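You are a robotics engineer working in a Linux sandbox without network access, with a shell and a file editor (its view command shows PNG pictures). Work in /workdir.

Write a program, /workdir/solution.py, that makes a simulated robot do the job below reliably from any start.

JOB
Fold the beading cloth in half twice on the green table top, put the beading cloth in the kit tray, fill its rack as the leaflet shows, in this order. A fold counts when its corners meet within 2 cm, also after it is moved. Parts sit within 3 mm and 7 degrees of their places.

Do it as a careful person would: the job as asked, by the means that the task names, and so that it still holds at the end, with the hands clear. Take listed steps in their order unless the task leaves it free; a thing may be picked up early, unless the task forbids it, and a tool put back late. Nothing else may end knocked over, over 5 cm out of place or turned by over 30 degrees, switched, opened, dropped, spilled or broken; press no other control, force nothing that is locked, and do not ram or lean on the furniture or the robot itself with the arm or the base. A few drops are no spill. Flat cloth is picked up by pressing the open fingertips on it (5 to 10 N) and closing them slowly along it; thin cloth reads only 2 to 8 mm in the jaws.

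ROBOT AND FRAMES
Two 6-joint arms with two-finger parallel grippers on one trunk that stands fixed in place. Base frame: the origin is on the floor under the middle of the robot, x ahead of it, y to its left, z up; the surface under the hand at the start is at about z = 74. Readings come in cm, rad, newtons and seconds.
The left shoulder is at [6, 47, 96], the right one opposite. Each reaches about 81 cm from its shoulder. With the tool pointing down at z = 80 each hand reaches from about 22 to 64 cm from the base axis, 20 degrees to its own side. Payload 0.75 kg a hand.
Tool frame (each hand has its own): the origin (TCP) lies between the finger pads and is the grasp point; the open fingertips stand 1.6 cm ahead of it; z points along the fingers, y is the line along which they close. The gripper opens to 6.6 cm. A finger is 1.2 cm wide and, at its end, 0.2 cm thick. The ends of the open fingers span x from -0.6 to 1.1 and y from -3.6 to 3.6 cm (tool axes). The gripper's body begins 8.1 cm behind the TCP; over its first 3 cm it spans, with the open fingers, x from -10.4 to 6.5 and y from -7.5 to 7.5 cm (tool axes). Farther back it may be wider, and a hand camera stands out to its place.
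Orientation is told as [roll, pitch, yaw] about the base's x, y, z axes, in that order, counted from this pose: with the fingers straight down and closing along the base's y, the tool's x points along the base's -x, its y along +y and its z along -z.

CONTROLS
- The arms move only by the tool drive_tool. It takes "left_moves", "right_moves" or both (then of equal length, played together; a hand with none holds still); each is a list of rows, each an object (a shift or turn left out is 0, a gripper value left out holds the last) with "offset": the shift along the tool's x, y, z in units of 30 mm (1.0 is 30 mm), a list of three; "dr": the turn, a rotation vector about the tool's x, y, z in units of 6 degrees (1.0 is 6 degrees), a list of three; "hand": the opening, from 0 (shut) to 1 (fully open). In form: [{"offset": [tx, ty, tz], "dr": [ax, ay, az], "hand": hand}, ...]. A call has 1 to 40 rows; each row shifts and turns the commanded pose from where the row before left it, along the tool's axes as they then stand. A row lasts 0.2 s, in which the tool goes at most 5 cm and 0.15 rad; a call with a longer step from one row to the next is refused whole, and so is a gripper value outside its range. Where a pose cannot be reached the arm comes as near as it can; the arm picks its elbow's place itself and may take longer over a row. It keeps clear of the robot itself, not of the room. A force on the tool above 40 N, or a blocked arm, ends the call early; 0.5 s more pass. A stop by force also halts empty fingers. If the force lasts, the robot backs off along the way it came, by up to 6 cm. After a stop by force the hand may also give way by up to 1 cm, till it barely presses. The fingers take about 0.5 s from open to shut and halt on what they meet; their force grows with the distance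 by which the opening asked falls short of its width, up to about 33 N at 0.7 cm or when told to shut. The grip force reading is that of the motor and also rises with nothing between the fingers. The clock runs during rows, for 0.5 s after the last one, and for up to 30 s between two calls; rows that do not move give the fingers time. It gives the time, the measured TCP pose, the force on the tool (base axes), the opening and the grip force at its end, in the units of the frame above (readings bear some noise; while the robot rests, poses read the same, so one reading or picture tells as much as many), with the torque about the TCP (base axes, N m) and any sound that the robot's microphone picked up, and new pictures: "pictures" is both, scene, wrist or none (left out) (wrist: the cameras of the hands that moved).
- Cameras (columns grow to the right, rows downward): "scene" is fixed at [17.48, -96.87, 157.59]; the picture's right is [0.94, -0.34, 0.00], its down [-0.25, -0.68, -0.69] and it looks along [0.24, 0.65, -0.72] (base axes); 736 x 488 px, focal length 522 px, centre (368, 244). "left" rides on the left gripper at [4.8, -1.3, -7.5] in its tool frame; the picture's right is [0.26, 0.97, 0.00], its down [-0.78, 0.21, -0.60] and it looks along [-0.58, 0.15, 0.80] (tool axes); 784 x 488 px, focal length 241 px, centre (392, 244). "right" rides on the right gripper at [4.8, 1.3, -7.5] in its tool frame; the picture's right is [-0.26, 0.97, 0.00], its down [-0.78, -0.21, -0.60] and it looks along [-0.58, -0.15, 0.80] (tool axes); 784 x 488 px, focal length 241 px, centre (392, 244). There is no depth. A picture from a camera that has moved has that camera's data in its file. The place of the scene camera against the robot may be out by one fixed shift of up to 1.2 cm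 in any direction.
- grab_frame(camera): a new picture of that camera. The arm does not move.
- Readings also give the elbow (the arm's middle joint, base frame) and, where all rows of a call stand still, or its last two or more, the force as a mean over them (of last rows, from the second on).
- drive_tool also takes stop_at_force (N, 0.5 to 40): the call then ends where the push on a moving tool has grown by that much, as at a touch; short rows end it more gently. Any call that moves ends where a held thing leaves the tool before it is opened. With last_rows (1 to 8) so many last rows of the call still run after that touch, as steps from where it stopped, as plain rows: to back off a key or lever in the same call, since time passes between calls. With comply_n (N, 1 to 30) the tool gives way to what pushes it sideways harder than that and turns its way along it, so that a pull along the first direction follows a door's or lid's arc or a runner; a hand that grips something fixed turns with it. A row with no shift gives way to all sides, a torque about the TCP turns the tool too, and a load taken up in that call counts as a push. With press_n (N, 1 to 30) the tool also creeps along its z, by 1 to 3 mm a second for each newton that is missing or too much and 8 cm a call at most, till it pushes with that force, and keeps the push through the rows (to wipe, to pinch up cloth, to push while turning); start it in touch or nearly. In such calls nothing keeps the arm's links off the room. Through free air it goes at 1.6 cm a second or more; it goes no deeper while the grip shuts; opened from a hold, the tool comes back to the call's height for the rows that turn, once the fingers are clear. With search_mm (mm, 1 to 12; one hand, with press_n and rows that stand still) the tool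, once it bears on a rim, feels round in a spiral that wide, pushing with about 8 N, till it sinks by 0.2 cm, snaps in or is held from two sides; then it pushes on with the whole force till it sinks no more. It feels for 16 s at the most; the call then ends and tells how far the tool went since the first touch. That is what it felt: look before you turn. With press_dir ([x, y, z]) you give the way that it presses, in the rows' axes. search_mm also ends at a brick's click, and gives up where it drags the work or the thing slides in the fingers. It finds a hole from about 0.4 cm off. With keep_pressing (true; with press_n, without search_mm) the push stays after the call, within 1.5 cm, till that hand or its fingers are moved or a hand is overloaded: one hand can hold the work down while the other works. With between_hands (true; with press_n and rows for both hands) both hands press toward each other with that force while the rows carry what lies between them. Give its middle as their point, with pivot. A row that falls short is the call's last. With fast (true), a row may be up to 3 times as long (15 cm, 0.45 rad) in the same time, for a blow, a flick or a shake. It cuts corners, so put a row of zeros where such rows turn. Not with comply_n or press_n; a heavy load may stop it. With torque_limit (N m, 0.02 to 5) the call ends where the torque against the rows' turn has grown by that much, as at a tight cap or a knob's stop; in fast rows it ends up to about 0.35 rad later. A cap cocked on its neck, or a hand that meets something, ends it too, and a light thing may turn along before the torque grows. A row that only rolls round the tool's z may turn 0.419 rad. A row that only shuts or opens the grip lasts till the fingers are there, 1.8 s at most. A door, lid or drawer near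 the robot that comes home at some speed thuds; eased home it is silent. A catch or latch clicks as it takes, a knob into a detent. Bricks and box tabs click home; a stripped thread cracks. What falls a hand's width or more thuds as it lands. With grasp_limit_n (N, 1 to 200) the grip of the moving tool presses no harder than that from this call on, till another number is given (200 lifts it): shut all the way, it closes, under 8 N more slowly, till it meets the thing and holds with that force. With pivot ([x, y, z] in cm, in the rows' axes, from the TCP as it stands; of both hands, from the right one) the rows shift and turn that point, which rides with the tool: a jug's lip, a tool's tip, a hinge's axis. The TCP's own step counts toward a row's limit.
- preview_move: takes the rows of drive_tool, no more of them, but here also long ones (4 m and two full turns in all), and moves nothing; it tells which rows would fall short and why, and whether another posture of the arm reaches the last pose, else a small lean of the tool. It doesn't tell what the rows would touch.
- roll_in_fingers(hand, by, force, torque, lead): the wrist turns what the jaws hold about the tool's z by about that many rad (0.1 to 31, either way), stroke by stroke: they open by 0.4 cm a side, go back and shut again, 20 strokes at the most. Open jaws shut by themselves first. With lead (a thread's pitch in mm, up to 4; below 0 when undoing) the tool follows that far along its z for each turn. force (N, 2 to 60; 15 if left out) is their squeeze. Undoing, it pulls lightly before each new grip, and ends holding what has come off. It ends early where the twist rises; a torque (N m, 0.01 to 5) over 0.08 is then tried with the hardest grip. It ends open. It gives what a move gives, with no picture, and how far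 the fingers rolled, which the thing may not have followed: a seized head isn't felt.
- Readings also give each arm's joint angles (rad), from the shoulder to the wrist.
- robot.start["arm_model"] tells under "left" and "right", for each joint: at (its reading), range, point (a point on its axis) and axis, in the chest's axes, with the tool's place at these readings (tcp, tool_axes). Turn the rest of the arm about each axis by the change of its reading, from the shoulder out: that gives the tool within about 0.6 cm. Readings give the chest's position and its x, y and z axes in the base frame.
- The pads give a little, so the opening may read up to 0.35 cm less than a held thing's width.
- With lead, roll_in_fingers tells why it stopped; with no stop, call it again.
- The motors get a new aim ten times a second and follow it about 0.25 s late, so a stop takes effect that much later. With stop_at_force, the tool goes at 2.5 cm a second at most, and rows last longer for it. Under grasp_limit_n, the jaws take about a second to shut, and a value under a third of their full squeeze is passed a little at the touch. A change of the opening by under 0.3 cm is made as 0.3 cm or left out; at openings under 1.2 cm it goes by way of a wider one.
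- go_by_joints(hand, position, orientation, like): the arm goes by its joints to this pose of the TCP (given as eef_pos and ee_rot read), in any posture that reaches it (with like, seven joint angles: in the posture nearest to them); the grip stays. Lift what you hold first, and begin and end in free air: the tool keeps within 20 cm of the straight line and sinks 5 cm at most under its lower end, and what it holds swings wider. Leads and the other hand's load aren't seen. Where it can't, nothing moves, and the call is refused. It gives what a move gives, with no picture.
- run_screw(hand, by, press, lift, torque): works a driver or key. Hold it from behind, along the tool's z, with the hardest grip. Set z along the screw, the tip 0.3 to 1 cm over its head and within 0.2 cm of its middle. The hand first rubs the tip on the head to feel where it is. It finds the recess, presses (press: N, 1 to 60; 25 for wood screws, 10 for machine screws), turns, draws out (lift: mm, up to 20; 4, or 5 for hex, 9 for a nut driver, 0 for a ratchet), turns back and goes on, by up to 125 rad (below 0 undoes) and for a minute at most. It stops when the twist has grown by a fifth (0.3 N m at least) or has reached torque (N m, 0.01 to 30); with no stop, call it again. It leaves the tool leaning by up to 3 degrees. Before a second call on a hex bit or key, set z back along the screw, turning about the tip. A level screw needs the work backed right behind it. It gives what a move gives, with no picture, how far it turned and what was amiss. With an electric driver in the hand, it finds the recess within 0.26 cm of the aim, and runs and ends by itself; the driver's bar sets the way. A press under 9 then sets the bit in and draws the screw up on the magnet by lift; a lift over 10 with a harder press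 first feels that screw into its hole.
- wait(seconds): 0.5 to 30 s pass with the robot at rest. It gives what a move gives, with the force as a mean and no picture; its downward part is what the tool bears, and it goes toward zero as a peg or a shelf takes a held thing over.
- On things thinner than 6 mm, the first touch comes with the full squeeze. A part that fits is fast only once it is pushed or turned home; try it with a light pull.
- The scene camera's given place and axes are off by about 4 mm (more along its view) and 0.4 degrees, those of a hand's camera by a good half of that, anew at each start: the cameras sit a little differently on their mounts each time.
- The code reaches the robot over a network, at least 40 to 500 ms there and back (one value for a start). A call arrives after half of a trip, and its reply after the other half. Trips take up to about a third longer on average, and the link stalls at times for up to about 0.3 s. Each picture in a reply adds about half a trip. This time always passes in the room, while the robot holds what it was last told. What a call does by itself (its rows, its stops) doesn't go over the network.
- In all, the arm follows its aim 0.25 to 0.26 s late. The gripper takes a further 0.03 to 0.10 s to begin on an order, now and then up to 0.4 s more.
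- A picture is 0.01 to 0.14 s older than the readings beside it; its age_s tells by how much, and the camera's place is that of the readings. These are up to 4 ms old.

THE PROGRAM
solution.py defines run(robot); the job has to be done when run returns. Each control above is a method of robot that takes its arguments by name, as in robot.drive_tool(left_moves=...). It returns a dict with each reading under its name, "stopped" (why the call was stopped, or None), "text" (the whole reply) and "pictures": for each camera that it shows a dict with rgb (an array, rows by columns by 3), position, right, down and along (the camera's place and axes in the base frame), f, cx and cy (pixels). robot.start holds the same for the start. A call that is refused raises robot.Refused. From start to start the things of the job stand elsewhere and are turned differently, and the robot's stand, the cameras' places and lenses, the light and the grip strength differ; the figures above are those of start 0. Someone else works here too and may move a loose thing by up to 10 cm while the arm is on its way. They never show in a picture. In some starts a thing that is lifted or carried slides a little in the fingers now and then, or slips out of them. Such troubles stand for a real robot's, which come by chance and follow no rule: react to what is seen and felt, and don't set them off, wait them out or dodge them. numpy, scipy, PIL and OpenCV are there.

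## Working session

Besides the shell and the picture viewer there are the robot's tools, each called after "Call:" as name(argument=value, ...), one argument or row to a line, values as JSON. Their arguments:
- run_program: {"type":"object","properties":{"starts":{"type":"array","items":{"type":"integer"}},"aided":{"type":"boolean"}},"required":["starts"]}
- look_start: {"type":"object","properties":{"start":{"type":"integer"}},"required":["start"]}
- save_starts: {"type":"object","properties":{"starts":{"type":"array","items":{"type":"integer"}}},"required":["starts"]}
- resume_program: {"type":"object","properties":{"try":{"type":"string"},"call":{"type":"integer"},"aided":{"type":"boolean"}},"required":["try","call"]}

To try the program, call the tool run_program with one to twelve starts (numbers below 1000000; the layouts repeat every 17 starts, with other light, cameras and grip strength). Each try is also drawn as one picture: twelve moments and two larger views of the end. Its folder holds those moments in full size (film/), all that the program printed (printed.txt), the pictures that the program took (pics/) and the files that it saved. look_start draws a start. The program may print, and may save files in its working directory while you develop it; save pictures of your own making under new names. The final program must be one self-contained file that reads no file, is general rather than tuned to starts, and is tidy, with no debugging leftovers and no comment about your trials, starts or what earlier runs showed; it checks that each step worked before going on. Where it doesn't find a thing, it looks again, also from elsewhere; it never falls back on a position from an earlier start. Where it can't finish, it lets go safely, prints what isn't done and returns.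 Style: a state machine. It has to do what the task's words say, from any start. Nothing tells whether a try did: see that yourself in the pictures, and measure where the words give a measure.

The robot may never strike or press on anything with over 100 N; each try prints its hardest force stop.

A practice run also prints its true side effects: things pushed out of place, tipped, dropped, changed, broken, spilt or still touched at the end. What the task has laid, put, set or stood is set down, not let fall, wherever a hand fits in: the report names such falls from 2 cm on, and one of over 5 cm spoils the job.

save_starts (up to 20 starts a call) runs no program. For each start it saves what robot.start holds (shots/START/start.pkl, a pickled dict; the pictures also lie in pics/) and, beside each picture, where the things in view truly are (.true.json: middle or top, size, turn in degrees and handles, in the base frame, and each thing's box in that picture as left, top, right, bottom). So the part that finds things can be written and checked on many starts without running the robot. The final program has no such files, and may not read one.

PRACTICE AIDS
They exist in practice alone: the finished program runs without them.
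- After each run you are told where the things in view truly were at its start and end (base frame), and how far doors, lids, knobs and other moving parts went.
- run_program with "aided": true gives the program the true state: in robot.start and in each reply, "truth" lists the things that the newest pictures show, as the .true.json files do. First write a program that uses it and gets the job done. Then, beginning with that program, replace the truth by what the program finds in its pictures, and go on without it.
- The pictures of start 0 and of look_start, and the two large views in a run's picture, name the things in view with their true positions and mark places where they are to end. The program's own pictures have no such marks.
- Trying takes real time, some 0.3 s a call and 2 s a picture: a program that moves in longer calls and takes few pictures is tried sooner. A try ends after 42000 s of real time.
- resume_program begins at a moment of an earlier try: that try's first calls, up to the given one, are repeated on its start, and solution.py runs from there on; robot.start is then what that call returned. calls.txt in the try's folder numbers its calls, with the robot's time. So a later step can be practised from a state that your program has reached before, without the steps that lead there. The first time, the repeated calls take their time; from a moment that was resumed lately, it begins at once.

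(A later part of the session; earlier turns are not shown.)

```bash
cd /workdir; cat src/e_cloth* src/g_fold*
```

```text
# -------------------------------------------------------------------- cloth

class Cloth:
    """The cloth's outline on a level surface, put together from some pictures.

    Its corners run near left, near right, far right, far left.
    """

    CELL = 0.15

    def __init__(self, views, centre, z=TABLE_Z + 0.1, span=42.0):
        grid = level_grid(centre[:2] - span, centre[:2] + span, self.CELL, z)
        orange, weight = np.zeros((2,) + grid.shape[:2], np.float32)
        for view in views:
            value, seen = view.from_above(view.is_cloth(), grid)
            dark, _ = view.from_above(view.rgb.max(axis=2) < 0.22 * view.level, grid)
            sharpness = seen * (dark < 0.1) * ((view.centre[2] - z) / norm(grid - view.centre) ** 2) ** 4
            orange += value * sharpness
            weight += sharpness
        mask = cv2.morphologyEx((orange > 0.5 * weight).astype(np.uint8), cv2.MORPH_CLOSE, np.ones((7, 7), np.uint8))
        mask = cv2.morphologyEx(mask, cv2.MORPH_OPEN, np.ones((3, 3), np.uint8))
        outlines = cv2.findContours(mask, cv2.RETR_EXTERNAL, cv2.CHAIN_APPROX_NONE)[0]
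        outline = max(outlines, key=cv2.contourArea, default=np.zeros((1, 1, 2), np.int32))
        self.area = cv2.contourArea(outline) * self.CELL ** 2
        j, i = outline[:, 0].T
        self.edge = grid[i, j]
        self.clear = cv2.erode((weight > 0).astype(np.uint8), np.ones((7, 7), np.uint8))[i, j] > 0
        self.mask, self.grid = mask, grid  #DBG
        yaw = wrap(-np.radians(cv2.minAreaRect(outline)[2]), np.pi / 2)
        self.ahead, self.left = toward(yaw), toward(yaw + np.pi / 2)
        found = [self.corner(a * self.ahead, b * self.left) for a, b in ((-1, 1), (-1, -1), (1, -1), (1, 1))]
        self.corners, self.sure = (np.array(column) for column in zip(*found))
        self.centre = self.corners.mean(axis=0)
        self.size = np.array([np.ptp(self.edge @ self.ahead), np.ptp(self.edge @ self.left)])

    @property
    def folds(self):
        """How often the cloth is neatly folded, going by its outline; None where it is not neat."""
        for folds, sides in enumerate(((1.0, 1.0), (0.5, 1.0), (0.5, 0.5))):
            due = CLOTH_SIDE * np.array(sides)
            if abs(np.sort(self.size) - due).max() < 3.0 and self.area > 0.78 * due.prod():
                return folds
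        return None

    def ear(self, view):
        """Which corner of a packet lies turned back, so that its border lines run crooked: near, far or None."""
        local = level_grid((0.5, 0.5), (14.0, 14.0), 0.1, 0.0)
        grid = self.corners[0] + local[..., :1] * self.ahead - local[..., 1:2] * self.left
        pale, seen = view.from_above(np.log(view.rgb[..., 2] + 10), grid)
        line = (cv2.morphologyEx(pale, cv2.MORPH_TOPHAT, np.ones((9, 9), np.uint8)) > 0.3) & seen
        for corner, band in (("near", line[:70, 48:].T), ("far", line[45:, 3:125])):
            rows = np.flatnonzero(band.any(axis=1))
            if len(rows) > 20:
                inmost = band[rows, ::-1].argmax(axis=1)
                astray = abs(inmost - np.polyval(np.polyfit(rows, inmost, 2), rows)) > 4
                if astray.sum() > 3 or rows[-1] - len(rows) > 6:
                    return corner
        return None

    def corner(self, a, b):
        """The corner between the edges that face a and b, and whether both are in plain sight there."""
        tip = self.edge[np.argmax(self.edge @ (a + b))]
        u, v = (self.edge - tip) @ a, (self.edge - tip) @ b
        lines = []
        for across, along in ((u, v), (v, u)):
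            near = self.clear & (along < -0.5) & (along > -4.0) & (abs(across) < -0.6 * along)
            if near.sum() < 12:
                return tip, False
            lines.append(np.polyfit(along[near], across[near], 1))
        shift = np.linalg.solve([[1.0, -lines[0][0]], [-lines[1][0], 1.0]], [lines[0][1], lines[1][1]])
        return (tip + shift[0] * a + shift[1] * b, True) if norm(shift) < 0.8 else (tip, False)

    def rim(self, through, direction):
        """Where the line through a point leaves the cloth in this direction."""
        off = abs((self.edge - through) @ np.cross(UP, direction))
        return through + direction * ((self.edge[off < off.min() + 1.0] - through) @ direction).max()


class Folder:
    """The moves that fold the cloth and lay it in the tray."""

    HALF = 16.2
    # The first fold's crease, as (distance from the hems, height[, opening]): laid down, then let go.
    LAY = ((5.5, 9.6), (9.0, 5.8), (12.0, 2.8), (14.5, 1.4))
    LET_GO = ((15.4, 1.4, 1.5), (16.6, 1.8, 3.0), (17.4, 3.0, 4.2), (17.4, 8.0, 4.2))

    def __init__(self, rig):
        self.rig, self.world = rig, rig.world

    def look(self, centre, folds):
        """The cloth and the right hand's view, from where a cloth with so many folds shows best."""
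        centre = at_height(centre, TABLE_Z)
        if folds == 2:
            above = reaching("right", centre - AHEAD * 0.5 + UP * 18, attitude(0.26), AHEAD)
            views = self.rig.look({"right": [(*above, JAW)], **self.aside("left")})
            z = float(self.world.floor(centre)) + 0.8
            return Cloth([views["right"]], centre, z, span=26), views["right"]
        back, apart, height = ((9.0, 17.0, 22.0), (3.0, 10.5, 19.0))[folds]
        spots = {side: centre + [-back, apart * SIGN[side], height - TIP] for side in SIDES}
        views = self.rig.look({side: [(*reaching(side, spot, attitude(0), AHEAD, 58.5), 4.2)] for side, spot in spots.items()})
        return Cloth(views.values(), centre, TABLE_Z + 0.1 + 0.2 * folds, span=36), views["right"]

    def aside(self, side):
        return {side: [PARKED[side]]} if norm(self.rig.pose(side)[0] - PARKED[side][0]) > 6 else {}

    def closing(self, side, start, shift=np.zeros(3), pace=0.33, creep=0.083, still=6):
        """Rows that shut the jaws slowly; the hand moves along shift as far as each finger does."""
        widths = np.linspace(start, 1.15, int((start - 1.15) / pace) + 1)
        along = self.rig.row_axes(side, shift) / 3
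        steps = [(w, (widths[0] - widths[1]) / 2) for w in widths[1:]] + [(0.0, creep)] * still
        return [{"hand": float(w / JAW), "offset": (along * d).tolist(), "dr": [0, 0, 0.1 * (-1) ** i]}
                for i, (w, d) in enumerate(steps)]

    def slide(self, side, shift, pace):
        count = int(norm(shift) / pace) + 1
        return [{"offset": (self.rig.row_axes(side, shift) / count / 3).tolist()}] * count + [{}]

    def let_go(self, sides):
        """Open the fingers where they are and lift them clear."""
        poses = {side: self.rig.pose(side) for side in sides}
        self.rig.move({side: [(p, R, 4.2), (p, R, 4.2), (p + UP * 8, R)] for side, (p, R) in poses.items()}, step=2.0)

    # The first fold: both hands lift the middle line, and the halves hang down alike.

    def aim_at_middle(self, cloth):
        """Poses for pinching both ends of the middle line, each found by the hand's own camera."""
        spots = {side: cloth.rim(cloth.centre, SIGN[side] * cloth.left) - SIGN[side] * cloth.left * 1.8 for side in SIDES}
        yaws, insets = {"left": -np.pi, "right": 0.0}, {"left": 1.3, "right": 1.6}

        def poses(z, most):
            line = unit(spots["left"] - spots["right"])
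            return {side: reaching(side, at_height(spots[side], z), attitude(yaws[side] + heading(line)),
                                   np.cross(line, UP), most) for side in SIDES}

        for _ in range(4):
            views = self.rig.look({side: [pose] for side, pose in poses(TABLE_Z + 12, 58.0).items()}, jaw=4.2, rest=1)
            line, middle, steady = unit(spots["left"] - spots["right"]), (spots["left"] + spots["right"]) / 2, True
            for side, view in views.items():
                seen = Cloth([view], middle, span=30)
                ends = np.argsort(-SIGN[side] * seen.corners @ line)[:2]
                a, b = seen.corners[ends]
                if abs(norm(b - a) - CLOTH_SIDE) > 4:
                    return None
                out = np.cross(UP, unit(b - a))
                out *= np.sign(out @ line) * SIGN[side]
                spot = seen.rim((a + b) / 2 - out * 4, out) - out * insets[side]
                steady &= seen.sure[ends].all() and norm(spot - spots[side]) < 2.5
                spots[side] = spot
                dbg("own", side, a, b, seen.sure[ends], spot)  #DBG
            if steady:
                break
        return poses(TABLE_Z + 0.2, 58.5)

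    def gather(self, grips):
        """Press the open fingertips on the cloth and shut them; returns whether both hands have it."""
        rig = self.rig
        rig.settle({side: (p + UP * 0.9, R) for side, (p, R) in grips.items()}, within=0.25, tries=3)
        rig.press(dict.fromkeys(SIDES, 5), 6)
        rig.press(dict.fromkeys(SIDES, 6), 8, comply_n=1)
        for _ in range(3):
            if not rig.press({side: self.closing(side, max(rig.opening(side), 1.5), still=4) for side in SIDES}, 6):
                break
        return min(map(rig.opening, SIDES)) >= 0.15

    def first_fold(self, cloth):
        """Fold the cloth toward the robot; returns where its middle should be now, or None."""
        rig, world = self.rig, self.world
        grips = self.aim_at_middle(cloth)
        if not grips:
            return None
        if not self.gather(grips):
            self.let_go(SIDES)
            return None
        tips = {side: at_height(rig.tip(side), TABLE_Z) for side in SIDES}
        middle, line = (tips["left"] + tips["right"]) / 2, unit(tips["left"] - tips["right"])
        half = norm(tips["left"] - middle) - 0.2
        square = turn(UP * wrap(np.pi / 2 - heading(line), np.pi))

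        beside_tray = world.tray[1] + TRAY_HALF + 17.5
        y = min(-4.5, max(middle[1], beside_tray)) if beside_tray < -4.5 else max(beside_tray, -2.0)
        edge = from_frame(world.table, [-TABLE_HALF[0], into_frame(world.table, [25.0, y, 0.0])[1], 0.0])[0]
        hem = np.array([max(29.0, edge + 4.5), y, TABLE_Z])
        start = max(21.0, edge - 3.5) - hem[0]
        overhang = hem[0] + start < edge - 2.5  # the hems then come onto the table over its edge

        def lifted(side, z):
            return reaching(side, middle + SIGN[side] * half * line + UP * z, grips[side][1], line, 58.0)

        def crease(side, x, z, *jaw):
            return (*reaching(side, hem + [x, SIGN[side] * half, z], square @ grips[side][1], LEFT), *jaw)

        heights = (20.0, 20.0, 20.0, 17.0, 12.5 if overhang else 15.6)
        rig.move({side: [lifted(side, 12), lifted(side, 20)] + [crease(side, start, z) for z in heights]
                  for side in SIDES}, step=2.8, rest=2)
        rig.catch_up(*SIDES)
        rig.move({side: [crease(side, *step) for step in ((2.0, 12.2 if overhang else 13.0), *self.LAY)]
                  for side in SIDES}, step=1.8, rest=1)
        rig.move({side: [crease(side, *step) for step in self.LET_GO] for side in SIDES}, step=1.2)
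        rig.move({side: [(hem + [10, 14 * SIGN[side], 14], attitude(-SIGN[side] * 0.8))] for side in SIDES})
        return hem + AHEAD * self.HALF / 2

    # The second fold: the right hand lays the strip's right end on its left end.

    def nip(self, edge, inward):
        """Take both layers at an edge; returns how far inside it they are held, or None."""
        rig, width = self.rig, 4.8
        R = attitude(heading(inward) - np.pi / 2, np.radians(2.5), heading(inward))
        p = at_height(edge + inward * (width / 2 - 0.7), TABLE_Z + 0.15) - R[:, 2] * TIP
        rig.move({"right": [(p + UP * 4, R)]}, jaw=width)
        rig.settle({"right": (p + UP * 1.1, R)}, within=0.2, tries=3)
        rig.press({"right": 4}, 12)
        rig.press({"right": 6}, 12, comply_n=1)
        bite = (rig.tip("right") - edge) @ inward + width / 2
        rig.press({"right": self.closing("right", width, inward)}, 12)  # the inner finger stays put
        return bite if rig.opening("right") >= 0.15 else None

    @staticmethod
    def low(spot, z, R, *jaw):
        """A pose of the right hand whose lower fingertip is z above a spot."""
        p, Q = reaching("right", spot + UP * z, R, np.cross(R[:, 1], UP))
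        return (p + UP * abs(Q[2, 1]) * sum(jaw) / 2, Q, *jaw)

    def second_fold(self, strip, view):
        """Fold the strip to the left; returns where its middle should be now, or None."""
        rig, along = self.rig, 9.2  # the grip's distance from the hems
        left = unit(strip.corners[0] - strip.corners[1])
        ahead = np.cross(left, UP)
        R = attitude(heading(ahead))

        def strip_in(view, z):
            return Cloth([view], strip.centre, TABLE_Z + z, span=28)

        near = strip_in(view, 0.2)
        edge = near.rim(near.corners[1] + ahead * along + left * 5, -left)
        rig.move({"left": [PARKED["left"]], "right": [(edge + left * 1.7 + UP * 9, R)]})
        bite = self.nip(edge, left)
        if bite is None:
            self.let_go(["right"])
            return None

        # A strip whose left end is out of reach is drawn to the right as it is lifted.
        held = at_height(rig.tip("right"), TABLE_Z)
        draw = max(0.0, held[1] + CLOTH_SIDE - bite - max(self.world.tray[1] + TRAY_HALF + 17.5, 0.0))
        arc = ((1, 4), (4 - draw / 2, 9), (7 - draw, 12), (12 - draw, 13))
        view = rig.look({"right": [self.low(held + left * y, z, R) for y, z in arc]}, step=2.0)["right"]
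        far = at_height(strip_in(view, 0.3).corners[3], TABLE_Z)
        corner = far - ahead * self.HALF
        left = unit(left - ahead * np.clip(-(corner - held + ahead * along) @ ahead / 26, -0.2, 0.2))
        ahead = np.cross(left, UP)
        R = attitude(heading(ahead))
        goal = corner + ahead * (along - 0.6) - left * (bite - 0.3)
        view = rig.look({"right": [self.low(goal - left * 8, 9, R)]}, step=2.0, rest=1)["right"]
        corner = np.array([far[0] - self.HALF, strip_in(view, 0.25).rim(far - AHEAD * 12.5 - LEFT * 4, LEFT)[1], TABLE_Z])
        goal = corner + ahead * (along - 0.05) - left * (bite - 0.5)
        for short, z in ((2.5, 4.0), (0.9, 2.4), (0.0, 1.7)):  # each step makes up for the lag of the one before
            rig.catch_up("right")
            rig.move({"right": [self.low(goal - left * short, z, R)]}, step=1.5, rest=1)
        dbg("LAID", rig.tip("right") - goal, np.degrees(turn_between(self.low(goal, 1.7, R)[1], rig.pose("right")[1])), "bite %.2f" % bite)  #DBG
        release = ((0.6, 1.7, 1.5), (1.8, 1.8, 3.5), (1.8, 1.8, 3.5), (2.5, 8.0, 3.5))
        rig.move({"right": [self.low(goal + left * y, z, R, jaw) for y, z, jaw in release]}, step=1.2)
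        return corner + (AHEAD - LEFT) * self.HALF / 2

    def smooth(self, packet, ear):
        """Stroke the near or the far corner out with the shut fingers."""
        R, corner = attitude(heading(packet.ahead)), at_height(packet.corners[0], TABLE_Z)
        middle, outward = corner + packet.ahead * self.HALF / 2, packet.ahead * (1 if ear == "far" else -1)
        way = [self.low(middle + outward * x - packet.left * y, z, R, 0.0) for x, y, z in
               ((-1.6, 8.5, 7.0), (-1.6, 8.5, 1.8), (4.9, 2.0, 1.8), (9.9, -2.0, 2.4), (9.9, -2.0, 8.0))]
        self.rig.move({"right": way[:2]}, step=2.5, rest=1)
        self.rig.catch_up("right")
        self.rig.move({"right": way[2:]}, step=1.5)

    # Stowing: one finger slides under the crease, so that the layers keep their places.

    def lack_of_room(self, packet):
        """How much too close to the tray the packet lies for the hand to get under it."""
        return self.world.tray[1] + TRAY_HALF + 16 - packet.rim(packet.centre, -packet.left)[1]

    def draw_away(self, packet):
        """Draw the packet away from the tray under the left fingertips; returns its new middle."""
        rig, shift = self.rig, LEFT * self.lack_of_room(packet)
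        spot = at_height(packet.rim(packet.centre, -packet.left) + packet.left * 10.5, TABLE_Z)
        out = heading(spot - shoulder("left"))
        p, R = reaching("left", spot, attitude(out + np.pi / 2, np.radians(16), out), toward(out + np.pi / 2), 55.0)
        rig.move({"left": [(p + UP * 12 + LEFT * 4, R, 0.0), (p + UP * 5, R), (p + UP * 2.2, R)],
                  "right": [(at_height(spot - LEFT * 24, 92.0), attitude(0))] * 3}, rest=1)
        rig.press({"left": 6}, 4)
        rig.press({"left": self.slide("left", shift, 1.0)}, 4)
        p, R = rig.pose("left")
        rig.move({"left": [(p + UP * 4, R), (p + UP * 14, attitude(0)), PARKED["left"]]}, step=2.8)
        return packet.centre + shift

    @staticmethod
    def leaning(spot, z, yaw, lean, *jaw):
        R = attitude(yaw, lean, yaw + np.pi / 2)
        return (spot + UP * z - R[:, 2] * TIP, R, *jaw)

    def stow(self, packet):
        """Carry the packet into the tray; returns where its middle should be now, or None."""
        rig, tray = self.rig, self.world.tray
        lean, width, bite, left = np.radians(40), 4.0, 3.2, packet.left
        crease, yaw = at_height(packet.rim(packet.centre, -left), TABLE_Z), heading(packet.ahead)
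        p, R = self.leaning(crease - left, 0.0, yaw, lean)
        p = p + R[:, 1] * width / 2
        rig.move({"right": [(p + UP * 9, R), (p + UP * 4, R)]}, jaw=width)
        rig.settle({"right": (p + UP * 0.9, R)}, within=0.25, tries=2)
        rig.press({"right": 5}, 4)
        rig.press({"right": self.slide("right", left * (1 + bite - width * np.cos(lean)), 0.4)}, 4)
        rig.press({"right": self.closing("right", width, left * np.cos(lean) - UP * np.sin(lean), 0.31, 0.05)}, 4)
        p, R = rig.pose("right")
        rig.move({"right": [(p + UP, R), (p + UP * 2.2, R)]}, step=1.0, rest=2)
        if rig.opening("right") < 0.15:
            self.let_go(["right"])
            return None

        held, across = at_height(rig.tip("right"), TABLE_Z), toward(tray[2] + np.pi / 2)
        goal = from_frame(tray, [WELL[0], -6.2, TABLE_Z])
        gate = from_frame(tray, [WELL[0] + 0.5, 10.8, TABLE_Z])
        swing = np.clip(wrap(heading(gate - held) + np.pi / 2), -0.6, 0.6)
        rig.move({"right": [self.leaning(held, 4, yaw, lean), self.leaning(0.6 * held + 0.4 * gate, 7, 0.6 * swing, lean),
                            self.leaning(gate, 7, 0.4 * swing, lean)]}, step=2.0, rest=1)
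        rig.move({"right": [self.leaning(goal + across * y, z, tray[2], lean) for y, z in ((10, 6.5), (4, 5.0))]},
                 step=2.0, rest=1)
        rig.catch_up("right")
        rig.move({"right": [self.leaning(goal, 2.1, tray[2], 0.4)]}, step=1.5, rest=1)
        release = ((0.1, 2.0, 1.6), (0.4, 2.2, 3.4), (1.4, 4.0, 3.8), (2.5, 9.0, 3.8))
        rig.move({"right": [self.leaning(goal - across * y, z, tray[2], 0.4, jaw) for y, z, jaw in release]}, step=1.2)
        return from_frame(tray, [*WELL, TABLE_Z])
```

```bash
cd /workdir; cat src/i_job*; cat src/h_handle*
```

```text
# ------------------------------------------------------------------ the job

class State(Enum):
    CALIBRATE = auto()
    FIND_TRAY = auto()
    INSPECT_CLOTH = auto()
    FIRST_FOLD = auto()
    SECOND_FOLD = auto()
    SMOOTH = auto()
    MAKE_ROOM = auto()
    STOW = auto()
    NEXT_PART = auto()
    SEARCH = auto()
    PICK = auto()
    SET_DOWN = auto()
    SEAT = auto()
    CHECK_RACK = auto()
    RECOVER = auto()
    FINISH = auto()


class Job:
    """The state machine: each state is the method of its name and returns the next state."""

    TRIES = {State.INSPECT_CLOTH: 24, State.NEXT_PART: 30, State.PICK: 14, State.RECOVER: 8}

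    def __init__(self, robot):
        self.robot, self.rig = robot, Rig(robot)
        self.world, self.folder, self.handler = self.rig.world, Folder(self.rig), Handler(self.rig)
        self.cloth = self.view = None  # the cloth as last seen, and the right hand's view of it
        self.centre, self.folds = None, 0  # where the cloth is expected, and with how many folds
        self.folded = self.stowed = False
        self.part = None  # the name of the part whose turn it is
        self.tries = Counter()

    def run(self):
        state = State.CALIBRATE
        try:
            while state is not State.FINISH:
                dbg("STATE", state.name, self.part or "")  #DBG
                self.tries[state, self.part] += 1
                if self.tries[state, self.part] > self.TRIES.get(state, 6):
                    raise Trouble(f"the step '{state.name.lower().replace('_', ' ')}' keeps failing")
                try:
                    state = getattr(self, state.name.lower())()
                except (Interrupted, self.robot.Refused) as event:
                    dbg("EVENT", event)  #DBG
                    state = State.RECOVER
        except Trouble as trouble:
            print(f"Stopping: {trouble}.")
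        self.finish()

    def calibrate(self):
        rig, world = self.rig, self.world
        rig.drive({side: [{"hand": 1.0}] for side in SIDES}, pictures="both")
        for side in SIDES:
            shot = View(rig.reply["pictures"][side]), rig.opening(side)
            world.mount[side] = mounted_camera(side, fit_mount(side, [shot]))
        if not world.find_table([View(rig.reply["pictures"]["scene"])] + [rig.view(side) for side in SIDES]):
            rig.move({side: [PARKED[side]] for side in SIDES})
            return State.CALIBRATE
        return State.FIND_TRAY

    def find_tray(self):
        rig, world = self.rig, self.world
        views = [rig.view(side) for side in SIDES if side in rig.reply["pictures"] and not world.tray_found]
        x, y = ((28, -27), (22, -38), (34, -16))[(self.tries[State.FIND_TRAY, self.part] - 1) % 3]
        ways = {side: [self.handler.raised(side, *rig.pose(side))] for side in SIDES}
        ways["left"].append((np.array([33.0, 20.0, 96.0]), attitude(-0.3)))
        ways["right"].append((np.array([x, y, 96.0]), attitude(0)))
        world.tray_found = False
        views += rig.look(ways).values()
        before = world.state, world.spread, world.rest
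        for pose in world.search_tray(views):
            world.state, world.spread, world.rest = (item.copy() for item in before)
            world.set_tray(pose)
            if rig.view("right").tray_share > 0.35:
                break
        else:
            world.state, world.spread, world.rest = before
            world.tray_found = False
            return State.FIND_TRAY
        dbg("table", world.table, "tray", world.tray)  #DBG
        if self.centre is None:
            self.cloth = Cloth(views, at_height(world.table, 0.0) - AHEAD * 8)
            self.centre = self.cloth.centre
            if self.cloth.folds == 0:
                return State.FIRST_FOLD
        return State.NEXT_PART if self.stowed else State.INSPECT_CLOTH

    def inspect_cloth(self):
        """Look at the cloth and choose the step that it needs next."""
        cloth, self.view = self.folder.look(self.centre, self.folds)
        dbg("CLOTH", cloth.folds, cloth.size, round(cloth.area), cloth.centre, self.centre, cloth.sure * 1); corners(self.rig, f"look{self.folds}")  #DBG
        if cloth.area < 100:
            self.centre = None
            return State.FIND_TRAY
        expected = cloth.folds == self.folds and norm((cloth.centre - self.centre)[:2]) < 4
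        self.cloth, self.centre = cloth, cloth.centre
        if not expected:
            self.folds = cloth.folds if cloth.folds is not None else int(np.argmin(abs(cloth.area - np.array([1000, 520, 260]))))
            return State.INSPECT_CLOTH
        self.folded = cloth.folds == 2
        if not self.folded:
            return (State.FIRST_FOLD, State.SECOND_FOLD)[cloth.folds]
        if self.world.in_tray(cloth.corners).all():
            self.stowed = self.view.tray_share > 0.3 or self.tries[State.FIND_TRAY, None] > 3
            return State.NEXT_PART if self.stowed else State.FIND_TRAY
        if cloth.ear(self.view) and self.tries[State.SMOOTH, None] < 3:
            return State.SMOOTH
        return State.MAKE_ROOM if self.folder.lack_of_room(cloth) > 1.5 else State.STOW

    def expect(self, centre, folds):
        """After a move with the cloth: where to look for it and for how many folds."""
        if centre is not None:
            self.centre, self.folds = centre, folds
        return State.INSPECT_CLOTH

    def first_fold(self):
        return self.expect(self.folder.first_fold(self.cloth), 1)

    def second_fold(self):
        return self.expect(self.folder.second_fold(self.cloth, self.view), 2)

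    def smooth(self):
        self.folder.smooth(self.cloth, self.cloth.ear(self.view))
        return State.INSPECT_CLOTH

    def make_room(self):
        return self.expect(self.folder.draw_away(self.cloth), 2)

    def stow(self):
        return self.expect(self.folder.stow(self.cloth), 2)

    def holder(self):
        return next((side for side in SIDES if self.rig.held[side]), None)

    def next_part(self):
        """Choose the leaflet's next part and the step that it needs."""
        self.part = next((name for name in SEATS if name not in self.world.filled), None)
        side = self.holder()
        if side:
            straight = self.rig.held[side].axis[2] < -0.9
            return State.SEAT if side == "right" and straight else State.SET_DOWN
        if self.part is None:
            return State.CHECK_RACK
        return State.PICK if self.part in self.handler.known else State.SEARCH

    def search(self):
        return State.PICK if self.handler.search(self.part) else State.CHECK_RACK

    def pick(self):
        self.handler.pick(self.part)
        return State.NEXT_PART

    def set_down(self):
        self.handler.set_down(self.holder())
        return State.NEXT_PART

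    def seat(self):
        handler, name = self.handler, self.rig.held["right"].name
        if not handler.over_rack():
            return State.FIND_TRAY
        if not handler.insert():
            return State.NEXT_PART
        self.world.filled.add(name)
        return State.NEXT_PART if handler.sits(name, handler.release("right")) else State.CHECK_RACK

    def check_rack(self):
        """Count anew what sits in the rack."""
        handler, thought = self.handler, self.world.filled
        view = handler.view_of_rack()
        if view.tray_share < 0.35:
            return State.FIND_TRAY
        seen = {name for name in SEATS if handler.sits(name, view)}
        self.world.filled = seen | {name for name in thought - seen if handler.sits(name, handler.view_of_seat(name))}
        return State.FINISH if len(self.world.filled) == len(SEATS) else State.NEXT_PART

    def recover(self):
        """After a cut-short move: free the hands from the cloth, lift them and look anew."""
        rig = self.rig
        for side in SIDES:
            if not self.stowed:
                rig.jaws(side, 4.2)
            rig.catch_up(side)
            rig.drive(rig.rows({side: [self.handler.raised(side, *rig.pose(side))]}, step=2.0))
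            rig.untangle(side)
        if not self.world.tray_found:
            return State.FIND_TRAY if self.world.table_found else State.CALIBRATE
        return State.NEXT_PART if self.stowed else State.INSPECT_CLOTH

    def finish(self):
        """Set down what is held, clear the hands away and tell what is not done."""
        rig = self.rig
        try:
            if self.holder():
                self.handler.set_down(self.holder())
            rig.move({side: [self.handler.raised(side, *rig.pose(side)), (*PARKED[side], JAW)] for side in SIDES})
        except (Trouble, Interrupted, self.robot.Refused) as event:
            print(f"The hands could not be cleared away: {event}.")
        undone = ["fold the cloth twice"] * (not self.folded) + ["put the cloth in the tray"] * (not self.stowed)
        undone += [f"put the {name} in the rack" for name in SEATS if name not in self.world.filled]
        print("Not done: " + ", ".join(undone) + "." if undone else "The job is done.")
        dbg("UNDONE", undone)  #DBG


def run(robot):
    Job(robot).run()
def corners(rig, tag=""):  #DBG
    for t in [t for t in (rig.truth or []) if t["name"] == "beading cloth"][:1]:  #DBG
        dbg(tag, "TRUE", t["own_corners"], t["top_z"], t["lies_open"])  #DBG
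def run(robot):  #DBG
    try:  #DBG
        Job(robot).run()  #DBG
    except Exception:  #DBG
        import traceback; dbg("CRASH", traceback.format_exc()[-700:].replace("\n", " | "))  #DBG


def hand_points(opening):
    """Points all over the outside of a gripper, in the tool frame."""
    hulls = [place_finger(hull, opening, sign) for hull in FINGER_HULLS for sign in (1, -1)] + list(BODY_HULLS)
    points = np.vstack([np.linspace(hull[:, None], hull[None], 7).reshape(-1, 3) for hull in hulls])
    return np.unique(points.round(1), axis=0)


class Handler:
    """Finds the loose parts, picks them up, stands them on the table and seats them in the rack."""

    CLEAR_Z = 84.0  # carried at this height, a part's foot passes over everything
    HOVER_Z = 84.0  # the TCP's height for a close look
    REACH = 58.0
    LOOKOUTS = (("left", 30, 30, 98), ("left", 42, 32, 98), ("left", 54, 32, 96), ("right", 30, -10, 96),
                ("left", 36, 48, 98), ("right", 44, -16, 96), ("right", 26, -36, 94), ("left", 22, 20, 96),
                ("left", 52, 50, 96), ("right", 44, -46, 96))

    def __init__(self, rig):
        self.rig, self.world = rig, rig.world
        self.known = {}  # the loose parts as last seen

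    def note(self, view):
        """Remember the loose parts that a picture shows, and return them."""
        taken = self.world.filled | {part.name for part in self.rig.held.values() if part}
        found = find_parts(view, self.world, [name for name in SEATS if name not in taken])
        for name, part in found.items():
            old = self.known.get(name)
            if not old or part.range < max(old.range, 25) or norm(part.middle - old.middle) > 5:
                self.known[name] = part
        dbg("     found", *[f"{n} {p.middle[:2]} {'' if p.upright else 'LYING'} {p.score:.1f};" for n, p in found.items()])  #DBG
        return found

    def search(self, name):
        """Look around until the part shows; returns whether it did."""
        for side, *spot in self.LOOKOUTS:
            if name in self.note(self.travel(side, np.array(spot, float), attitude(0), JAW)):
                return True
        return False

    def raised(self, side, p, R):
        """This pose, lifted until the hand and what it holds pass over everything."""
        part, body = self.rig.held[side], np.vstack(BODY_HULLS) @ R[2]
        ends = [R[2] @ part.at(z) - part.radius * norm((R @ part.axis)[:2]) for z in (0, part.height)] if part else []
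        return at_height(p, max(p[2], self.CLEAR_Z - min(-TIP, *body, *ends))), R

    def hover(self, p, R):
        """The pose from which the fingers go straight ahead to this one."""
        return p + R[:, 2] * min((self.HOVER_Z - p[2]) / min(R[2, 2], -0.5), 0.0), R

    def travel(self, side, p, R, *jaw):
        """Go up, across and down to a pose while the other hand makes way; returns the view from there."""
        rig, other = self.rig, SIDES[side == "left"]
        up, over = self.raised(side, *rig.pose(side)), self.raised(side, p, R)
        shift, swing = over[0] - up[0], turn_between(up[1], R)
        direct = all(wrist_is_easy(side, up[0] + t * shift, turn(t * swing) @ up[1]) for t in np.linspace(0.1, 0.9, 9))
        ways = {side: [up, up if direct else PARKED[side], (*over, *jaw), over, (p, R)]}
        if norm(rig.pose(other)[0] - PARKED[other][0]) > 6:
            ways[other] = [self.raised(other, *rig.pose(other))] * 2 + [PARKED[other]] * 3
        rig.move(ways, rest=1, pictures="wrist")
        rig.catch_up(side)
        return rig.view(side)

    def easiest(self, side, poses, opening, name):
        """Of these poses, the one that suits the arm and leaves the hand room; None where none will do."""
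        others = [part for part in self.known.values() if part.name != name] + self.world.on_rack()
        hand, rated = hand_points(opening), []
        for p, R in poses:
            way = ((p, R), self.raised(side, p, R), self.raised(side, *self.hover(p, R)))
            if stretch(side, p, R) > self.REACH:
                continue
            if not all(stretch(side, *pose) < self.REACH + 1.5 and wrist_is_easy(side, *pose) for pose in way):
                continue
            points = p + hand @ R.T
            room = min([1.2] + [-part.depth_of(points).max() for part in others if norm(part.middle - p) < 18])
            if room > 0.1 and (points[:, 2] - self.world.floor(points) > np.where(hand[:, 2] < -6.9, 0.7, -0.15)).all():
                twist = abs(wrap(heading(R[:, 1]) - np.pi / 2 - heading(p - shoulder(side))))
                rated.append((0.15 * twist + 1.5 * np.arccos(min(-R[2, 2], 1.0)) - room, p, R))
        return min(rated, key=lambda item: item[0])[1:] if rated else None

    @staticmethod
    def width(part):
        return 2 * part.radius + 2.2

    def grip(self, part, R):
        """Where the TCP goes to take a part: the fingertips stay above the ground, and above the rack later on."""
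        sunk = max(RACK_Z - SEATS[part.name][1], 0.0)
        p = part.at(max(part.height - 1.7, 0.85 * sunk + 1.35)) - R @ PAD
        tips = p[2] + FINGER_EDGES[:, 0] @ R[2]
        return p + UP * max(0.0, float(self.world.floor(part.middle)) + 0.3 - tips.min())

    def best_grip(self, part, side, axes):
        pose = self.easiest(side, [(self.grip(part, R), R) for R in axes], self.width(part), part.name)
        return pose and (side, pose[1])

    def righting_grip(self, part):
        """A hand and its axes for taking a lying part at such a slant that it can be stood up, or None."""
        axes = [attitude(heading(part.axis) + flip, lean, heading(-part.axis))
                for flip in (0, np.pi) for lean in np.radians(np.arange(34, 57, 4))]
        axes = [R for R in axes if ((self.grip(part, R) + np.vstack(BODY_HULLS) @ R.T - part.foot) @ part.axis).min() > 1.2]
        return self.best_grip(part, "right", axes) or self.best_grip(part, "left", axes)

    def plan(self, part):
        """The hand and the tool axes for taking a part, or None."""
        def axes(*leans):
            yaws = np.radians(np.arange(0, 360, 15)) if part.upright else heading(part.axis) + np.array([0, np.pi])
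            return [attitude(yaw, lean, yaw) for yaw in yaws for lean in np.radians(leans)]

        return (not part.upright and self.righting_grip(part)
                or self.best_grip(part, "right", axes(0))
                or self.best_grip(part, "left", axes(0, 6, 12, 18, 24, 30, -12, -24))
                or self.best_grip(part, "right", axes(8, 16, 24, 32, -12, -24)))

    def straddle(self, side, part, R):
        """Bring the open fingers down around a part; returns it as seen from there, or None where it has gone."""
        rig = self.rig
        for _ in range(3):
            p = self.grip(part, R)
            rig.settle({side: self.hover(p, R)}, within=0.3, tries=2, rise=1.8, pictures="wrist")
            if not is_at(part, rig.view(side)):
                return None
            view = rig.look({side: [(p, R)]}, step=2.0, rest=1)[side]
            seen, share = settled_on_edges(part.matched(view, (AHEAD, LEFT)), view)
            off = self.grip(seen, R) - rig.pose(side)[0]
            dbg("AT", part.name, side, off @ R, "%.2f" % share, "lean %.0f" % np.degrees(np.arccos(-R[2, 2])))  #DBG
            if share > 0.25 and (abs(at_height(off, 0.0) @ R) < [0.4, 0.6, 1.0]).all():
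                return seen
            rig.move({side: [(self.hover(*rig.pose(side))[0] + UP, R)]}, step=2.0)
            if share > 0.25:
                part = seen
        return None

    def pick(self, name):
        """Take a known part; returns the hand that holds it, or None where that has to be tried anew."""
        rig, part = self.rig, self.known[name]
        plan = self.plan(part)
        if not plan:
            del self.known[name]
            return None
        side, R = plan
        seen = self.note(self.travel(side, *self.hover(self.grip(part, R), R), self.width(part))).get(name)
        if not seen:
            del self.known[name]
            return None
        if norm(seen.middle - part.middle) > 2.5 or seen.axis @ part.axis < 0.98 or not self.best_grip(seen, side, [R]):
            return None
        seen = self.straddle(side, seen, R)
        if not seen:
            return None
        off = self.grip(seen, R) - rig.pose(side)[0]
        if off[2] < -0.3:
            rig.catch_up(side)
            rig.move({side: [(rig.pose(side)[0] + UP * 0.7 * off[2], R)]}, rest=1)
        held = seen.into(*rig.pose(side))
        rig.jaws(side, 0.0)
        del self.known[name]
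        if abs(rig.opening(side) - (2 * part.radius - 0.2)) > 0.5:
            self.release(side, self.width(part))
            return None
        rig.held[side] = Part(name, held.foot * [1, 0, 1], held.axis * [1, 0, 1])  # the pads centre it
        rig.catch_up(side)
        return side

    def release(self, side, width=JAW - 0.3):
        """Open the jaws, lift the hand clear and return its view."""
        rig = self.rig
        rig.held[side] = None
        rig.jaws(side, width)
        p, R = rig.pose(side)
        rig.catch_up(side)
        rig.move({side: [(p + UP * 2, R), (at_height(p, max(p[2] + 4, self.HOVER_Z + 2)), R)]}, step=2.0, rest=1, pictures="wrist")
        return rig.view(side)

    def placing(self, side, spot, yaw, upright=True):
        """The pose, with about this yaw, in which the held part stands, or lies, with its foot at a spot."""
        part, R = self.rig.held[side], self.rig.pose(side)[1]
        R = turn_onto(R @ part.axis, UP if upright else unit(at_height(R @ part.axis, 0.0))) @ R
        R = turn(UP * (yaw + np.pi / 2 - heading(R[:, 1]))) @ R
        return spot + UP * (0.0 if upright else part.radius) - R @ part.foot, R

    def sink(self, side, depth, force):
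        """Press the held part down until it has sunk this deep or sinks no more."""
        goal = self.rig.pose(side)[0][2] - depth
        for _ in range(5):
            before = self.rig.pose(side)[0][2]
            self.rig.press({side: int(np.clip(5 * (before - goal) + 3, 5, 18))}, force)
            if self.rig.pose(side)[0][2] < goal + 0.15 or self.rig.pose(side)[0][2] > before - 0.15:
                break

    def clear_spots(self):
        """Free places on the table for a part from this hand, the best first; both hands' ground comes first."""
        spots = level_grid((24, -30), (56, 40), 2.0, TABLE_Z).reshape(-1, 3)
        free = self.world.on_table(spots, 5.0) & ~self.world.in_tray(spots, 7.0)
        for part in self.known.values():
            free &= norm(spots - at_height(part.middle, TABLE_Z)) > 7.0
        spots = spots[free]
        far = np.max([norm((spots - shoulder(hand))[:, :2]) for hand in SIDES], axis=0)
        return spots[np.argsort(np.maximum(far, 55.0) + 0.05 * abs(spots[:, 0] - 38))]

    def resting_place(self, side):
        """A spot, a yaw, and whether the held part can stand there or has to be laid down for a better grip."""
        part = self.rig.held[side]
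        for upright in (True, False):
            for spot in self.clear_spots()[:150:2]:
                poses = [self.placing(side, spot, yaw, upright) for yaw in np.radians(np.arange(0, 360, 15))]
                poses = [pose for pose in poses if upright or self.righting_grip(part.out_of(*pose))]
                pose = self.easiest(side, poses, JAW, part.name)
                if pose:
                    return spot, heading(pose[1][:, 1]) - np.pi / 2, upright
                if upright and part.axis[2] > -0.4:  # held across the fingers
                    break
        raise Trouble(f"there is no room to set down the {part.name}")

    def set_down(self, side):
        """Set the held part down on the table where the right hand reaches it."""
        rig = self.rig
        spot, *how = self.resting_place(side)
        self.travel(side, *self.placing(side, spot + UP * 3.0, *how))
        rig.move({side: [self.placing(side, spot + UP * 0.8, *how)]}, step=1.5, rest=1)
        self.sink(side, rig.pose(side)[0][2] - self.placing(side, spot, *how)[0][2] + 0.1, 3)
        part = rig.held[side].out_of(*rig.pose(side))
        dbg("STOOD", part.name, part.foot, np.degrees(part.axis[:2]))  #DBG
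        self.known[part.name] = Part(part.name, at_height(part.foot, TABLE_Z)) if part.upright else part
        self.note(self.release(side))

    def over_seat(self, z, aside=0.0):
        """The right hand's pose that holds its part upright over its place, with the camera on the rack's empty side."""
        tray, name = self.world.tray, self.rig.held["right"].name
        return self.placing("right", from_frame(tray, [RACK_X + aside, SEATS[name][0], z]), tray[2] + np.pi / 2)

    def miss(self):
        """How far the foot of the right hand's part is from its place."""
        part = self.rig.held["right"].out_of(*self.rig.pose("right"))
        return part.foot - self.world.seat(part.name).foot

    def line_up(self, z):
        """Bring the part's foot exactly over its place; returns False where it has slid in the fingers."""
        for _ in range(4):
            self.rig.settle({"right": self.over_seat(z)}, tries=1, rise=1.7, pictures="wrist")
            if self.rig.view("right", refit=False).slid:
                return False
            dbg("OVER", self.miss(), np.degrees(self.rig.held["right"].out_of(*self.rig.pose("right")).axis[:2]))  #DBG
            if norm(self.miss()[:2]) < 0.09:
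                break
        return True

    def over_rack(self):
        """Carry the right hand's part to its place; returns whether the tray is where it was."""
        self.world.doubt_tray(0.15)
        return self.travel("right", *self.over_seat(PIN_Z + 1.7, aside=2.2)).tray_share > 0.35

    def insert(self):
        """One try at pressing the right hand's part home; returns whether it is there."""
        rig = self.rig
        _, floor, entry = SEATS[rig.held["right"].name]
        if not self.line_up(entry + 0.8):
            return False
        self.sink("right", self.miss()[2], 4)
        dbg("PRESSED", rig.held["right"].name, self.miss(), "tips %.2f" % (rig.tip("right")[2] - RACK_Z))  #DBG
        if self.miss()[2] > entry - floor - 0.5:
            rig.press({"right": 3}, 5, search_mm=3)
            dbg("SEARCHED", self.miss(), rig.reply["text"][-200:].replace("\n", " "))  #DBG
        if 0.5 < self.miss()[2] < entry - floor - 0.3:
            self.sink("right", self.miss()[2], 8)
            dbg("FORCED", self.miss())  #DBG
        self.world.doubt_tray(0.3)
        if self.miss()[2] < 0.5:
            return True
        p, R = rig.pose("right")
        rig.move({"right": [(p + UP * (entry + 2.5 - floor - self.miss()[2]), R)]}, step=1.5)
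        return False

    def sits(self, name, view):
        """Whether a picture shows a part in its place."""
        seat = self.world.seat(name)
        for guess in (seat, seat.matched(view, (AHEAD, LEFT))):
            part, share = guess.fitted(view, (0.2, 0.2, 0.2, 0.03, 0.03, 0.002))
            votes, in_sight = part.match(view)
            dbg("SITS", name, part.foot - seat.foot, np.degrees(part.axis[:2]), "%.2f %.1f/%.1f" % (share, votes, in_sight))  #DBG
            if share > 0.25 and votes > -0.3 * in_sight and norm(part.middle - seat.middle) < 0.8:
                return True
        return False

    def view_of_rack(self):
        """The right hand's view of the whole rack."""
        tray = self.world.tray
        self.world.doubt_tray(0.3)
        return self.travel("right", from_frame(tray, [RACK_X + 0.5, 0.0, 90.0]), attitude(tray[2]), JAW)

    def view_of_seat(self, name):
        """The right hand's close view of one place in the rack."""
        return self.travel("right", at_height(self.world.seat(name).foot, 87.0), attitude(self.world.tray[2] + np.pi / 2), JAW)
```

```bash
cd /workdir; ls runs/037_start4006 | head -50; cat lg.sh; cat cs.py; head -c 5000 runs/037_start4006/log.txt
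```

```text
calls.txt
film
film.png
log.txt
pics
printed.txt
solution.py
v001_left.pkl
v001_right.pkl
v002_left.pkl
v002_right.pkl
v003_left.pkl
v003_right.pkl
v013_left.pkl
v013_right.pkl
v021_right.pkl
v022_right.pkl
v027_right.pkl
v032_right.pkl
v044_right.pkl
v045_left.pkl
v046_left.pkl
v048_left.pkl
v049_left.pkl
v052_left.pkl
v056_left.pkl
v057_right.pkl
v059_right.pkl
v060_right.pkl
v063_right.pkl
v064_right.pkl
v067_right.pkl
v068_left.pkl
v070_left.pkl
v071_left.pkl
v073_left.pkl
v078_left.pkl
v079_right.pkl
v081_right.pkl
v082_right.pkl
v085_right.pkl
v086_right.pkl
v087_right.pkl
v088_right.pkl
v089_right.pkl
v092_right.pkl
v093_left.pkl
v095_left.pkl
v096_left.pkl
v098_left.pkl
#!/bin/bash
# lg.sh RUN START from-regex [n] [filter]
awk -v pat="$3" '$0~pat{f=1} f' runs/$1_start$2/log.txt | grep -v -E "STATE NEXT|${5:-zzzz}" | head -${4:-30} | sed -e 's/  */ /g' -e 's/ w[0-9]* n/ n/' -e 's/ pictures//' -e 's/ press_dir//' -e 's/array//g' | cut -c1-165
import sys,re,glob,numpy as np
for d in sorted(sum([glob.glob(f'runs/{r}_start*') for r in sys.argv[1:]],[])):
    out=[];st='';res={}
    for l in open(d+'/log.txt'):
        if l.startswith('STATE') and 'INSPECT' not in l: st=l.split()[1][:4]
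        m=re.match(r'look(\d) TRUE (\[\[.*\]\])',l)
        if m:
            c=np.array(eval(m.group(2)))[:,:2]; D=np.linalg.norm(c[:,None]-c,axis=2)
            if m.group(1)=='1': out.append('%s %.1f/%.1f'%(st,*np.sort(D[np.triu_indices(4,1)])[:2]))
            if m.group(1)=='2': out.append('%s %.1f'%(st,D.max())+(' (%.1f,%.1f)'%tuple(c[[1,2]].mean(0)-c[3]) if st=='SECO' else ''))
    s=int(d.split('start')[1]); print(d[5:8],s,s%17,*out)
STATE CALIBRATE 
  [1] t0.9 w2 n1 l [46.31 32.66 99.71] 0.40 F0.7 T-0.10 o6.6 g0.0 r [ 27.97  -7.2  107.24] -1.20 F0.2 T0.06 o6.6 g0.1 pictures 
STATE FIND_TRAY 
     view left (60, 60, 64) 0 0.00 [ 0.   -0.08 -0.01] [-0.7   0.13  0.25] [0. 0. 0.]
     view right (46, 46, 69) 0 0.00 [ 0.11  0.49 -0.42] [-0.43 -3.09  4.13] [0. 0. 0.]
  [2] t4.7 w7 n10 l [33.09 20.03 95.87] 0.61 F1.8 T0.03 o6.6 g0.0 r [ 27.92 -26.81  95.88] 0.36 F1.0 T0.12 o6.6 g0.1 pictures 
     view left (61, 61, 70) 0 0.00 [-0.01  0.02  0.28] [-0.61  0.09 -0.84] [0. 0. 0.]
     view right (17, 17, 62) 0 0.00 [ 0.02 -0.06 -0.  ] [-0.1  -0.12 -0.05] [0. 0. 0.]
tray score 344 [ 33.96 -35.99  -0.03]
tray score 224 [32.72 -5.95 -0.03]
tray score 197 [ 60.66 -29.     0.01]
tray score 187 [32.73  5.14  0.01]
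tray score 126 [ 56.16 -19.59  -0.44]
     view right (142, 149, 239) 84 0.70 [-0.24 -0.04  0.42] [ 0.39  0.17 -0.05] [ 0.43  0.08 -0.  ]
table [58.96 -2.75 -0.02] tray [ 34.38 -35.91  -0.03]
STATE FIRST_FOLD 
  [3] t9.4 w14 n13 l [48.34 14.09 87.6 ] 0.18 F-1.2 T-0.01 o4.2 g0.0 r [ 48.78 -15.28  87.63] 0.42 F-0.8 T0.09 o4.2 g0.0 pictures 
     view left (63, 73, 116) 2 0.33 [-0.22 -0.5  -0.04] [ 0.09 -0.   -0.42] [0.17 0.15 0.01]
     view right (56, 58, 69) 0 0.00 [-0.27  0.07 -0.09] [-0.33 -0.66  0.85] [0.11 0.06 0.01]
own left [32.09 15.89 74.1 ] [64.39 15.77 74.1 ] [ True  True] [48.23 14.03 74.1 ]
own right [ 65.66 -15.27  74.1 ] [ 33.52 -15.8   74.1 ] [ True  True] [ 49.57 -14.59  74.1 ]
  [4] t12.2 w16 n8 l [48.88 14.22 77.35] 0.49 F2.9 T0.13 o4.2 g0.2 r [ 49.48 -13.99  77.16] -0.13 F1.9 T-0.06 o4.2 g0.0 
     settle {'l': (array([-0.64, -0.19, -0.6 ]), array([-0.01,  0.49, -0.43])), 'r': (array([ 0.09, -0.6 , -0.41]), array([-0.46,  0.11, -0.12]))}
  [5] t13.9 w17 n5 l [48.13 14.05 76.62] -0.01 F1.5 T0.13 o4.2 g0.0 r [ 49.51 -14.53  76.56] -0.10 F2.5 T-0.05 o4.2 g0.1 
     settle {'l': (array([ 0.1 , -0.02,  0.13]), array([0.14, 0.  , 0.28])), 'r': (array([ 0.06, -0.05,  0.19]), array([-0.36,  0.08,  0.04]))}
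  [6] t15.6 w21 n5 l [48.22 13.95 75.83] 0.41 F8.1 T0.26 o4.21 g0.1 r [ 49.58 -14.5   75.77] -0.32 F9.9 T-0.19 o4.21 g0.3 press_n press_dir 
  [7] t17.5 w31 n6 l [48.22 13.95 75.82] 0.29 F10.4 T0.08 o4.2 g0.1 r [ 49.62 -14.47  75.75] -0.09 F11.0 T0.02 o4.21 g0.2 press_n press_dir comply_n 
  [8] t20.9 w50 n13 l [48.2  13.76 75.82] 0.41 F8.9 T0.13 o0.28 g5.5 r [ 49.72 -14.34  75.76] -0.34 F7.2 T0.09 o0.29 g4.2 press_n press_dir 
  [9] t26.6 w73 n25 l [26.    9.61 87.72] -0.37 F3.3 T0.04 o0.25 g5.3 r [ 26.15 -18.48  87.99] 0.31 F2.2 T-0.01 o0.29 g4.4 
  [10] t30.9 w90 n18 l [47.52  9.31 76.66] -0.61 F2.9 T0.01 o0.25 g5.0 r [ 47.59 -18.41  76.6 ] 0.74 F1.7 T0.10 o0.29 g4.2 
  [11] t33.7 w98 n10 l [50.53  9.88 81.69] 6.55 F-2.9 T-0.00 o4.18 g0.1 r [ 50.12 -18.6   81.43] 1.86 F-4.0 T0.10 o4.17 g0.2 
  [12] t35.6 w100 n6 l [43.85  9.82 86.4 ] -0.17 F-1.7 T-0.07 o4.18 g0.1 r [ 43.8  -18.96  86.65] 0.22 F-1.7 T0.01 o4.17 g0.1 
STATE INSPECT_CLOTH 
  [13] t37.9 w102 n8 l [38.5   6.51 91.21] 1.62 F-3.9 T0.07 o4.18 g0.1 r [ 38.66 -15.47  91.32] -1.29 F-4.7 T-0.05 o4.17 g0.1 pictures 
     view left (76, 77, 83) 0 0.00 [-0.09 -0.22 -0.04] [-0.03 -0.07  0.28] [0.02 0.07 0.  ]
     view right (196, 198, 232) 100 0.92 [ 0.32 -0.25  0.13] [0.24 0.05 0.29] [ 0.07  0.1  -0.  ]
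CLOTH 1 [17.69 34.45] 528 [41.06 -5.38 74.3 ] [41.97 -4.5  74.  ] [1 1 1 1]
look1 TRUE [[35.2, 13.5, 74.1], [33.7, -18.7, 74.3], [34.0, -21.7, 74.1], [31.6, 10.5, 74.1]] 76.0 0.57
STATE SECOND_FOLD 
  [14] t40.5 w104 n7 l [30.81 28.97 95.36] -0.04 F1.2 T-0.04 o4.18 g0.0 r [ 42.69 -18.82  83.18] 0.14 F2.2 T-0.02 o4.17 g0.1 
  [15] t41.5 w105 n1 r [ 42.75 -19.12  79.67] 2.38 F3.4 T0.04 o4.77 g0.0 
  [16] t43.2 w106 n5 r [ 42.72 -19.02  76.78] 2.65 F2.2 T0.08 o4.77 g0.1 
     settle {'r': (array([ 0.3 , -0.11,  0.12]), array([-0.15,  0.02,  0.07]))}
  [17] t44.9 w107 n5 r [ 42.92 -19.02  76.95] 2.61 F2.1 T0.08 o4.77 g0.1 
     settle {'r': (array([ 0.1 , -0.11, -0.05]), array([-0.13,  0.19, -0.15]))}
  [18] t46.4 w110 n4 r [ 42.92 -19.04  75.88] 2.65 F20.4 T0.60 o4.81 g1.0 press_n press_dir 
  [19] t48.4 w119 n6 r [ 43.02 -19.02  75.84] 2.31 F13.1 T-0.23 o4.77 g0.6 press_n press_dir comply_n 
  [20] t52.5 w139 n17 r [ 43.44 -17.45  75.93] 2.53 F13.5 T-0.10 o0.28 g27.2 press_n press_dir 
  [21] t55.6 w162 n12 r [ 42.83 -15.96  87.45] -0.94 F-0.5 T-0.13 o0.28 g27.0 pictures 
     view right (142, 142, 187) 80 0.73 [ 0.07 -0.07 -0.  ] [0.02 0.11 0.09] [-0.02 -0.01 -0.  ]
  [22] t57.7 w177 n6 r [41.55 -7.11 83.3 ] -1.07 F0.6 T-0.10 o0.28 g27.0 pictures 
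     view right (95, 96, 118) 55 0.85 [ 0.05 -0.02 -0.01] [-0.05  0.01  0.18] [ 0.   -0.01  0.  ]
  [23] t60.1 w193 n7 r [42.44 -0.1  79.44] 9.38 F1.6 T0.08 o0.28 g26.6 
  [24] t61.4 w201 n3 r [42.32  1.82 78.08] 13.79 F2.4 T0.17 o0.28 g27.2 
  [25] t62.5 w209 n2 r [42.16  2.81 77.42] 16.09 F2.7 T0.14 o0.28 g27.2 
LAID [0.04 0.26 1.83] [ 0.34 -0.29  0.18] bite 4.20
  [26] t65.2 w218 n10 r [41.32  4.96 82.78] 22.77 F-2.6 T0.10 o3.49
```

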